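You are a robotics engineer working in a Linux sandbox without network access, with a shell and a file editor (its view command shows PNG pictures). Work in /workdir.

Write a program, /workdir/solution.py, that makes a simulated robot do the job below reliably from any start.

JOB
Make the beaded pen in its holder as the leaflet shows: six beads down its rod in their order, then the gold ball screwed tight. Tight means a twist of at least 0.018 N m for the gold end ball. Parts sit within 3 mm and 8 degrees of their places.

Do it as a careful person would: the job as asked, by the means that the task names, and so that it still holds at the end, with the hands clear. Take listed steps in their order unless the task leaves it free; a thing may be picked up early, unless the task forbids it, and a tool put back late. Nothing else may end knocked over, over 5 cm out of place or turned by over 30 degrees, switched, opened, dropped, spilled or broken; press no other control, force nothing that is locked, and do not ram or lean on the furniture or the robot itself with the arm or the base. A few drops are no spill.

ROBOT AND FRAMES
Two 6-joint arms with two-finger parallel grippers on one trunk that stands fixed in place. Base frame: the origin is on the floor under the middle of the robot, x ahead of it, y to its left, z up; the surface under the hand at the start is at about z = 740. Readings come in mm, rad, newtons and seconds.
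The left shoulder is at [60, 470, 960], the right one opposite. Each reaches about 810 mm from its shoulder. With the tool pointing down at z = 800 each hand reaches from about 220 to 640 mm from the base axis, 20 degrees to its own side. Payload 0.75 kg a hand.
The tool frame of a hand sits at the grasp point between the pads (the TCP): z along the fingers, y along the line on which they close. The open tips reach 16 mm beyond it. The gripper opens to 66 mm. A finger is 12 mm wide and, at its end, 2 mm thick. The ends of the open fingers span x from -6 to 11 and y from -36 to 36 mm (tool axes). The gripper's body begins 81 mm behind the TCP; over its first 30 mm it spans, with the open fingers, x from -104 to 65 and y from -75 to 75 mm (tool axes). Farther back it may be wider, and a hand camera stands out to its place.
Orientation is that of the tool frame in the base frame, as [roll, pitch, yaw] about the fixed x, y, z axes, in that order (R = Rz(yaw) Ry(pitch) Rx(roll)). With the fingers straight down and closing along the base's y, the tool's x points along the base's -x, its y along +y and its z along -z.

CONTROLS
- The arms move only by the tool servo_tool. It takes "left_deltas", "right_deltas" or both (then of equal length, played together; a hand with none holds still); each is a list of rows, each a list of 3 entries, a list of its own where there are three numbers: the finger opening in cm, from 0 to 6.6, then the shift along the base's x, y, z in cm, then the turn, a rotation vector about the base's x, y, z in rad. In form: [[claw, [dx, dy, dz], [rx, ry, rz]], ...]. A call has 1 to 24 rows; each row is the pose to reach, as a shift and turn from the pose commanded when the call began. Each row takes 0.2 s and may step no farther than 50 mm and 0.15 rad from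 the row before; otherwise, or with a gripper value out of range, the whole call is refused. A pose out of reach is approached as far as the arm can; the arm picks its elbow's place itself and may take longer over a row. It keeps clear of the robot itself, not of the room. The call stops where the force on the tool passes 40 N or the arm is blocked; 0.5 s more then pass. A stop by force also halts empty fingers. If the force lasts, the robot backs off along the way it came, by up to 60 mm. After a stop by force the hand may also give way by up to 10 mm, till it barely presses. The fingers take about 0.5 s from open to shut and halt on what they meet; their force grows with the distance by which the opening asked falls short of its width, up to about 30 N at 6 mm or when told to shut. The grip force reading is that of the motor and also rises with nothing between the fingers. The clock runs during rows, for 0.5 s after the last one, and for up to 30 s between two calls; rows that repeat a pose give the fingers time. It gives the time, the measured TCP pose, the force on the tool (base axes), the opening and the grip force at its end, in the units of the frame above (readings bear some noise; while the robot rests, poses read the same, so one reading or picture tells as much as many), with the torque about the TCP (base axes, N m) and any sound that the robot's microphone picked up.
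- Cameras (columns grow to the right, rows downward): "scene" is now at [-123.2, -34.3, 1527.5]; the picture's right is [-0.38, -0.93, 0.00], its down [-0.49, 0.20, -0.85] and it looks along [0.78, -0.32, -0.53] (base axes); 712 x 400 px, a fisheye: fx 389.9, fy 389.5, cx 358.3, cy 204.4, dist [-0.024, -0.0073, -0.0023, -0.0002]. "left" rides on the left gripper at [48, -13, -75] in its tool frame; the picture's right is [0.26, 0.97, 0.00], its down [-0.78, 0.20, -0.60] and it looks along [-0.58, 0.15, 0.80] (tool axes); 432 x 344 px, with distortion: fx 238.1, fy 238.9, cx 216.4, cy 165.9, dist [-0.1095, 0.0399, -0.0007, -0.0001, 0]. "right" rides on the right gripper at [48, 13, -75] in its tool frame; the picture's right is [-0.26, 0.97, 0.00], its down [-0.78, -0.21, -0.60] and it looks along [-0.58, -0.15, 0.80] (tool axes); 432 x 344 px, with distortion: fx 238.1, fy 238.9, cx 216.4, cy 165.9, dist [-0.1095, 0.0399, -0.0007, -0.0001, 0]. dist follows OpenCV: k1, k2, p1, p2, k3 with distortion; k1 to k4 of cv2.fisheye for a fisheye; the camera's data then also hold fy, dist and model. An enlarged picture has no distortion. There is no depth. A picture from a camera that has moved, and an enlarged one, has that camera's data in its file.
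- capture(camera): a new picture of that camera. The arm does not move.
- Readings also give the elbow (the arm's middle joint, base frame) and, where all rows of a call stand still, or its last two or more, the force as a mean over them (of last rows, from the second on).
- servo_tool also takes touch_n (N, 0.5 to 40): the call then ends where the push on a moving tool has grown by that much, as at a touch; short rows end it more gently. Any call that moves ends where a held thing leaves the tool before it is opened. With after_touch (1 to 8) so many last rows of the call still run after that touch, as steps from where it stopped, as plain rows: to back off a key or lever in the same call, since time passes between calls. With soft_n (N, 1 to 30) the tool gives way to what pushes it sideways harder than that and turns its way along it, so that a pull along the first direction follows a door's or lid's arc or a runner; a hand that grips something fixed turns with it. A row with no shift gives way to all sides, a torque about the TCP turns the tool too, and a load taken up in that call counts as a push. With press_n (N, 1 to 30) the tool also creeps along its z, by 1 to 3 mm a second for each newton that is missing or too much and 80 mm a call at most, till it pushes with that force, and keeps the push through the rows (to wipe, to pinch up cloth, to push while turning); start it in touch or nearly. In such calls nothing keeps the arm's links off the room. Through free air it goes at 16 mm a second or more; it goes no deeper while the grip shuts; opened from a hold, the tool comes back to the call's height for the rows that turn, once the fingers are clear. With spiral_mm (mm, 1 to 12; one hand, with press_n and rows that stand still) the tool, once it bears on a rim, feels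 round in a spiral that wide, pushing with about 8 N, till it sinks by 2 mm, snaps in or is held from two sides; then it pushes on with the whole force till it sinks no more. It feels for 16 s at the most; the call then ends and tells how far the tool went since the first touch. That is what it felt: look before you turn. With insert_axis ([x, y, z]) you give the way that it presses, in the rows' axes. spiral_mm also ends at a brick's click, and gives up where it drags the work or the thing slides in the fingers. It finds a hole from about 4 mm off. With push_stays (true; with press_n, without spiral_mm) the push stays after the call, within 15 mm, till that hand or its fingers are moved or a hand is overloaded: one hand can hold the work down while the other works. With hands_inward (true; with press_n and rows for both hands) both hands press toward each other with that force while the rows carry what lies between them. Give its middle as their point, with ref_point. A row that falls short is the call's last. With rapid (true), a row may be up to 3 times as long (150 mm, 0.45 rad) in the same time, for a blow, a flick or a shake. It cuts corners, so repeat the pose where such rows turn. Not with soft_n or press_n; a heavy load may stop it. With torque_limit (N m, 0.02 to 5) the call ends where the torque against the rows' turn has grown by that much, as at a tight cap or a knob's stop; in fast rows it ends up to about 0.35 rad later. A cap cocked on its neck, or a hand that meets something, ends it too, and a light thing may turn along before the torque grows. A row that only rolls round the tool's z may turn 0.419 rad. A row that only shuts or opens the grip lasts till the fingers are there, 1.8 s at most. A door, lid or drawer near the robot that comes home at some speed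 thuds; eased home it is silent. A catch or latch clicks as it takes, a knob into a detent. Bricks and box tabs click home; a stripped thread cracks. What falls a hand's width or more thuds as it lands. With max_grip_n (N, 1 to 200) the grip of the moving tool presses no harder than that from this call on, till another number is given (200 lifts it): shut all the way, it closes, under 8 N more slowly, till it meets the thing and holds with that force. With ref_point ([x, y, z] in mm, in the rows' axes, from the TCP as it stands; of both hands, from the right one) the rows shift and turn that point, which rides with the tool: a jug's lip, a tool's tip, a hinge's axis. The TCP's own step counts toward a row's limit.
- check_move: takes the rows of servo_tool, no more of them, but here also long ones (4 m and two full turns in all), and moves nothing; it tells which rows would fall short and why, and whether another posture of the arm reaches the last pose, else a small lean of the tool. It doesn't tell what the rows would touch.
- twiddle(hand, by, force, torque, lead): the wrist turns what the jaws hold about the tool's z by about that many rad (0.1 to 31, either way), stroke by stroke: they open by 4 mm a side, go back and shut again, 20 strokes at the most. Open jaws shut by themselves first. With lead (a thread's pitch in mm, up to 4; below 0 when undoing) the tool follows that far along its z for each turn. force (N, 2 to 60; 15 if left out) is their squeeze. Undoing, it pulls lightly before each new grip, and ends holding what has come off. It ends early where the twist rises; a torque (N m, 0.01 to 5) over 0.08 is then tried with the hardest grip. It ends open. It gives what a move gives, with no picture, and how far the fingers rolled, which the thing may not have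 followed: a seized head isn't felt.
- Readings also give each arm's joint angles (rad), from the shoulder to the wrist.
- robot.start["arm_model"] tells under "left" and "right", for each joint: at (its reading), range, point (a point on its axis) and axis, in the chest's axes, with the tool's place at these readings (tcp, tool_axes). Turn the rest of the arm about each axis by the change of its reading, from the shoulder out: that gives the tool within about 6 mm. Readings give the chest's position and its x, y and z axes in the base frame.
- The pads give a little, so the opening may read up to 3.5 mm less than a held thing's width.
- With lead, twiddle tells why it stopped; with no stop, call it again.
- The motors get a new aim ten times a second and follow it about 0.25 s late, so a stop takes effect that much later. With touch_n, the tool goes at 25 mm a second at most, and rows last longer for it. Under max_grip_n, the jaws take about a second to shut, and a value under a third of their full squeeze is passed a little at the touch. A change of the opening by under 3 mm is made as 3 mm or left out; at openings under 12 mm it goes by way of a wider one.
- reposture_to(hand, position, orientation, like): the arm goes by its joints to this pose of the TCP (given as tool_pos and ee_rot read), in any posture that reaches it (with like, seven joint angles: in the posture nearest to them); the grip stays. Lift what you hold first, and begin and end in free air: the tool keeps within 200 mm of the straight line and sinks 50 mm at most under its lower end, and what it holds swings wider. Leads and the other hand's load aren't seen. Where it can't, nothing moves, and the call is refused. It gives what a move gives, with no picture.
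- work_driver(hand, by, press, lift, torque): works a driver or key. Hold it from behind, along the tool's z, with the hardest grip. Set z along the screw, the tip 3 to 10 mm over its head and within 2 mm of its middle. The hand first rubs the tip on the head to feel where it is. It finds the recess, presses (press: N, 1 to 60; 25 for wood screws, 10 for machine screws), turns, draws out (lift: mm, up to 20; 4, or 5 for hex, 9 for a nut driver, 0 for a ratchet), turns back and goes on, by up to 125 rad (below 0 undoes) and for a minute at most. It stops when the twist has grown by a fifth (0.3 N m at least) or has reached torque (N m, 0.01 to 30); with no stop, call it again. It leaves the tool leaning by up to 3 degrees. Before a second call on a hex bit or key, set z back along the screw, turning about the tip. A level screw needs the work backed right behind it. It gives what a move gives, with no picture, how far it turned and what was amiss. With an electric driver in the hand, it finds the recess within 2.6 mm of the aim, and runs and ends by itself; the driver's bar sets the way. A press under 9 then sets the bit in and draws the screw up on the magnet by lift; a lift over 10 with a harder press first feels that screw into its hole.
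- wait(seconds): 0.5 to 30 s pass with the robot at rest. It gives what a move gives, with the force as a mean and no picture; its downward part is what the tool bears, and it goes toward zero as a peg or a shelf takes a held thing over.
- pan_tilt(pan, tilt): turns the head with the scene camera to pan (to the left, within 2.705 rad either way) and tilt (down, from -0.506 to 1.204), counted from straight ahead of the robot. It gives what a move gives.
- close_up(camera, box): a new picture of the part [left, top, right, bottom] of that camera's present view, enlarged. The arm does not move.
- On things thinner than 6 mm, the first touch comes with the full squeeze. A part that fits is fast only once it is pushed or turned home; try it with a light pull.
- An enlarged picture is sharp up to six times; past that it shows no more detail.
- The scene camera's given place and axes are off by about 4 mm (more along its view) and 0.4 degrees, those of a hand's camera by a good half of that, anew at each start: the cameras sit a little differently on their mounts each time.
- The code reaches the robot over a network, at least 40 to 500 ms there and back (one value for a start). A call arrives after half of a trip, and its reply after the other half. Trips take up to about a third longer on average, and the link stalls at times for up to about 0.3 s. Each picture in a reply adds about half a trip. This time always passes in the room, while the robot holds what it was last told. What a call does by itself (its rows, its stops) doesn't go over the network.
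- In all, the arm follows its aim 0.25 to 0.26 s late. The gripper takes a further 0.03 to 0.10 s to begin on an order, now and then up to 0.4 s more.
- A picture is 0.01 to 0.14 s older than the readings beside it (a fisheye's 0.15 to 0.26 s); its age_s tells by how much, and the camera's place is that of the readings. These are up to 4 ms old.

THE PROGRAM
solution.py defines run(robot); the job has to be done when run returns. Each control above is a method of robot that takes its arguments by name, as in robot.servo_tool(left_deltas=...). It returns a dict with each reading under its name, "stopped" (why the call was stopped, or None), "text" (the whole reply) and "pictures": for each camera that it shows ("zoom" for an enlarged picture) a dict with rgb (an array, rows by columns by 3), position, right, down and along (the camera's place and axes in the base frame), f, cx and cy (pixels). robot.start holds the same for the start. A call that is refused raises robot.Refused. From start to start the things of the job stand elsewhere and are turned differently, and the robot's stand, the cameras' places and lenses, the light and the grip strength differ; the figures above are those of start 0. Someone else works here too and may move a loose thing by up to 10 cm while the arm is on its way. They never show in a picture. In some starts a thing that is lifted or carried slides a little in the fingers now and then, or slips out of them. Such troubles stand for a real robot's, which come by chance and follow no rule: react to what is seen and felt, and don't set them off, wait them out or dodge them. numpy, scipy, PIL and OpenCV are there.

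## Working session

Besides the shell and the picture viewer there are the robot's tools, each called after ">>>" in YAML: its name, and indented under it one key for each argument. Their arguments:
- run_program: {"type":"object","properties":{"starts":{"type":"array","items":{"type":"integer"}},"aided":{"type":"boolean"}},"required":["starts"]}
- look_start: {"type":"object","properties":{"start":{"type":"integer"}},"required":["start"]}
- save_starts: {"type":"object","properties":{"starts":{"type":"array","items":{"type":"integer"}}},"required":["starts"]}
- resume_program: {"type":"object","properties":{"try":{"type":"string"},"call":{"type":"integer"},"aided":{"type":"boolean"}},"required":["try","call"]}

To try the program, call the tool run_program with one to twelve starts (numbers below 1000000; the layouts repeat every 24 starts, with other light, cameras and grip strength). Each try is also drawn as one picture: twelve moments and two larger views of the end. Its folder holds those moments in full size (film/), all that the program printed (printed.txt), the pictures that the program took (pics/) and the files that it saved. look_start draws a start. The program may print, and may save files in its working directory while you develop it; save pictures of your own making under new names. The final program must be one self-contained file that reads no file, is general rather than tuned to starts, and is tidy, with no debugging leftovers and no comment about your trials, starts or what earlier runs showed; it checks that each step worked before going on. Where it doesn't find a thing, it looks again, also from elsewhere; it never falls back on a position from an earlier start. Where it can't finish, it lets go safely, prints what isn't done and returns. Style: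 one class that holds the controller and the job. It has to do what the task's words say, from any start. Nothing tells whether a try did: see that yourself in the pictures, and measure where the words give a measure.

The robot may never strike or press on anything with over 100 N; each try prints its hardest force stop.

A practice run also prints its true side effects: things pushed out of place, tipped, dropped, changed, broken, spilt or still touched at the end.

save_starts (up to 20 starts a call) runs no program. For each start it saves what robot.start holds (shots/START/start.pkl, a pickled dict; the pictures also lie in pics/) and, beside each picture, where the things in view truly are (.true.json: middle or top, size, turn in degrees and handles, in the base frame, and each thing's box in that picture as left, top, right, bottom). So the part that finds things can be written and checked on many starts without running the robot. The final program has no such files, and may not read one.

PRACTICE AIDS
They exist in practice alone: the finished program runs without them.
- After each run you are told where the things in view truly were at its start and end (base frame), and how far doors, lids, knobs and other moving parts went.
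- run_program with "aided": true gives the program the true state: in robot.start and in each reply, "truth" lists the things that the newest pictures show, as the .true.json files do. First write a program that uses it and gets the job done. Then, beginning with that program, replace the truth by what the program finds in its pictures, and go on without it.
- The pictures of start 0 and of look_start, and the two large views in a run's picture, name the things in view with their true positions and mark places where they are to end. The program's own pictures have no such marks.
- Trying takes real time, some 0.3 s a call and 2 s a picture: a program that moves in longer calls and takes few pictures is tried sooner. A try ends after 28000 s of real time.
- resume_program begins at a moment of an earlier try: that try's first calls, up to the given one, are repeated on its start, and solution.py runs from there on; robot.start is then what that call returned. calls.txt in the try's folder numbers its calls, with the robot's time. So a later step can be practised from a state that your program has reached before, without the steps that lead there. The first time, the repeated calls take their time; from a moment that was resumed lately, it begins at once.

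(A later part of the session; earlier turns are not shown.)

View /tmp/m9.png

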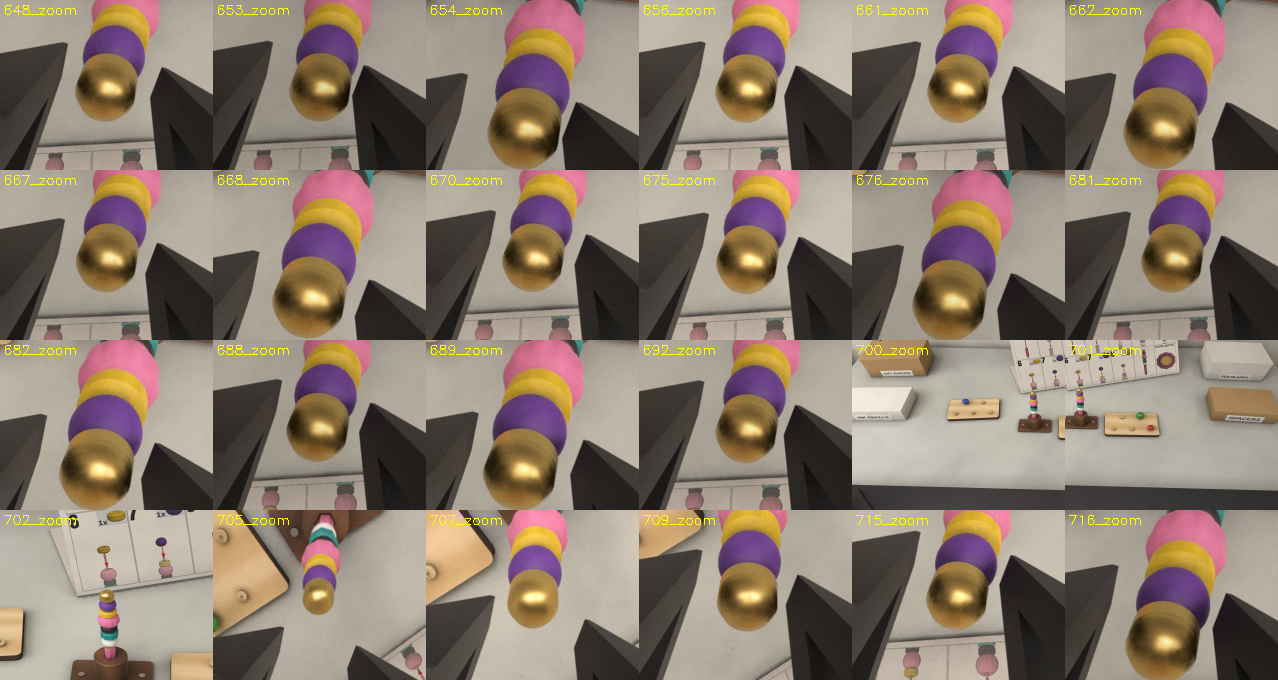

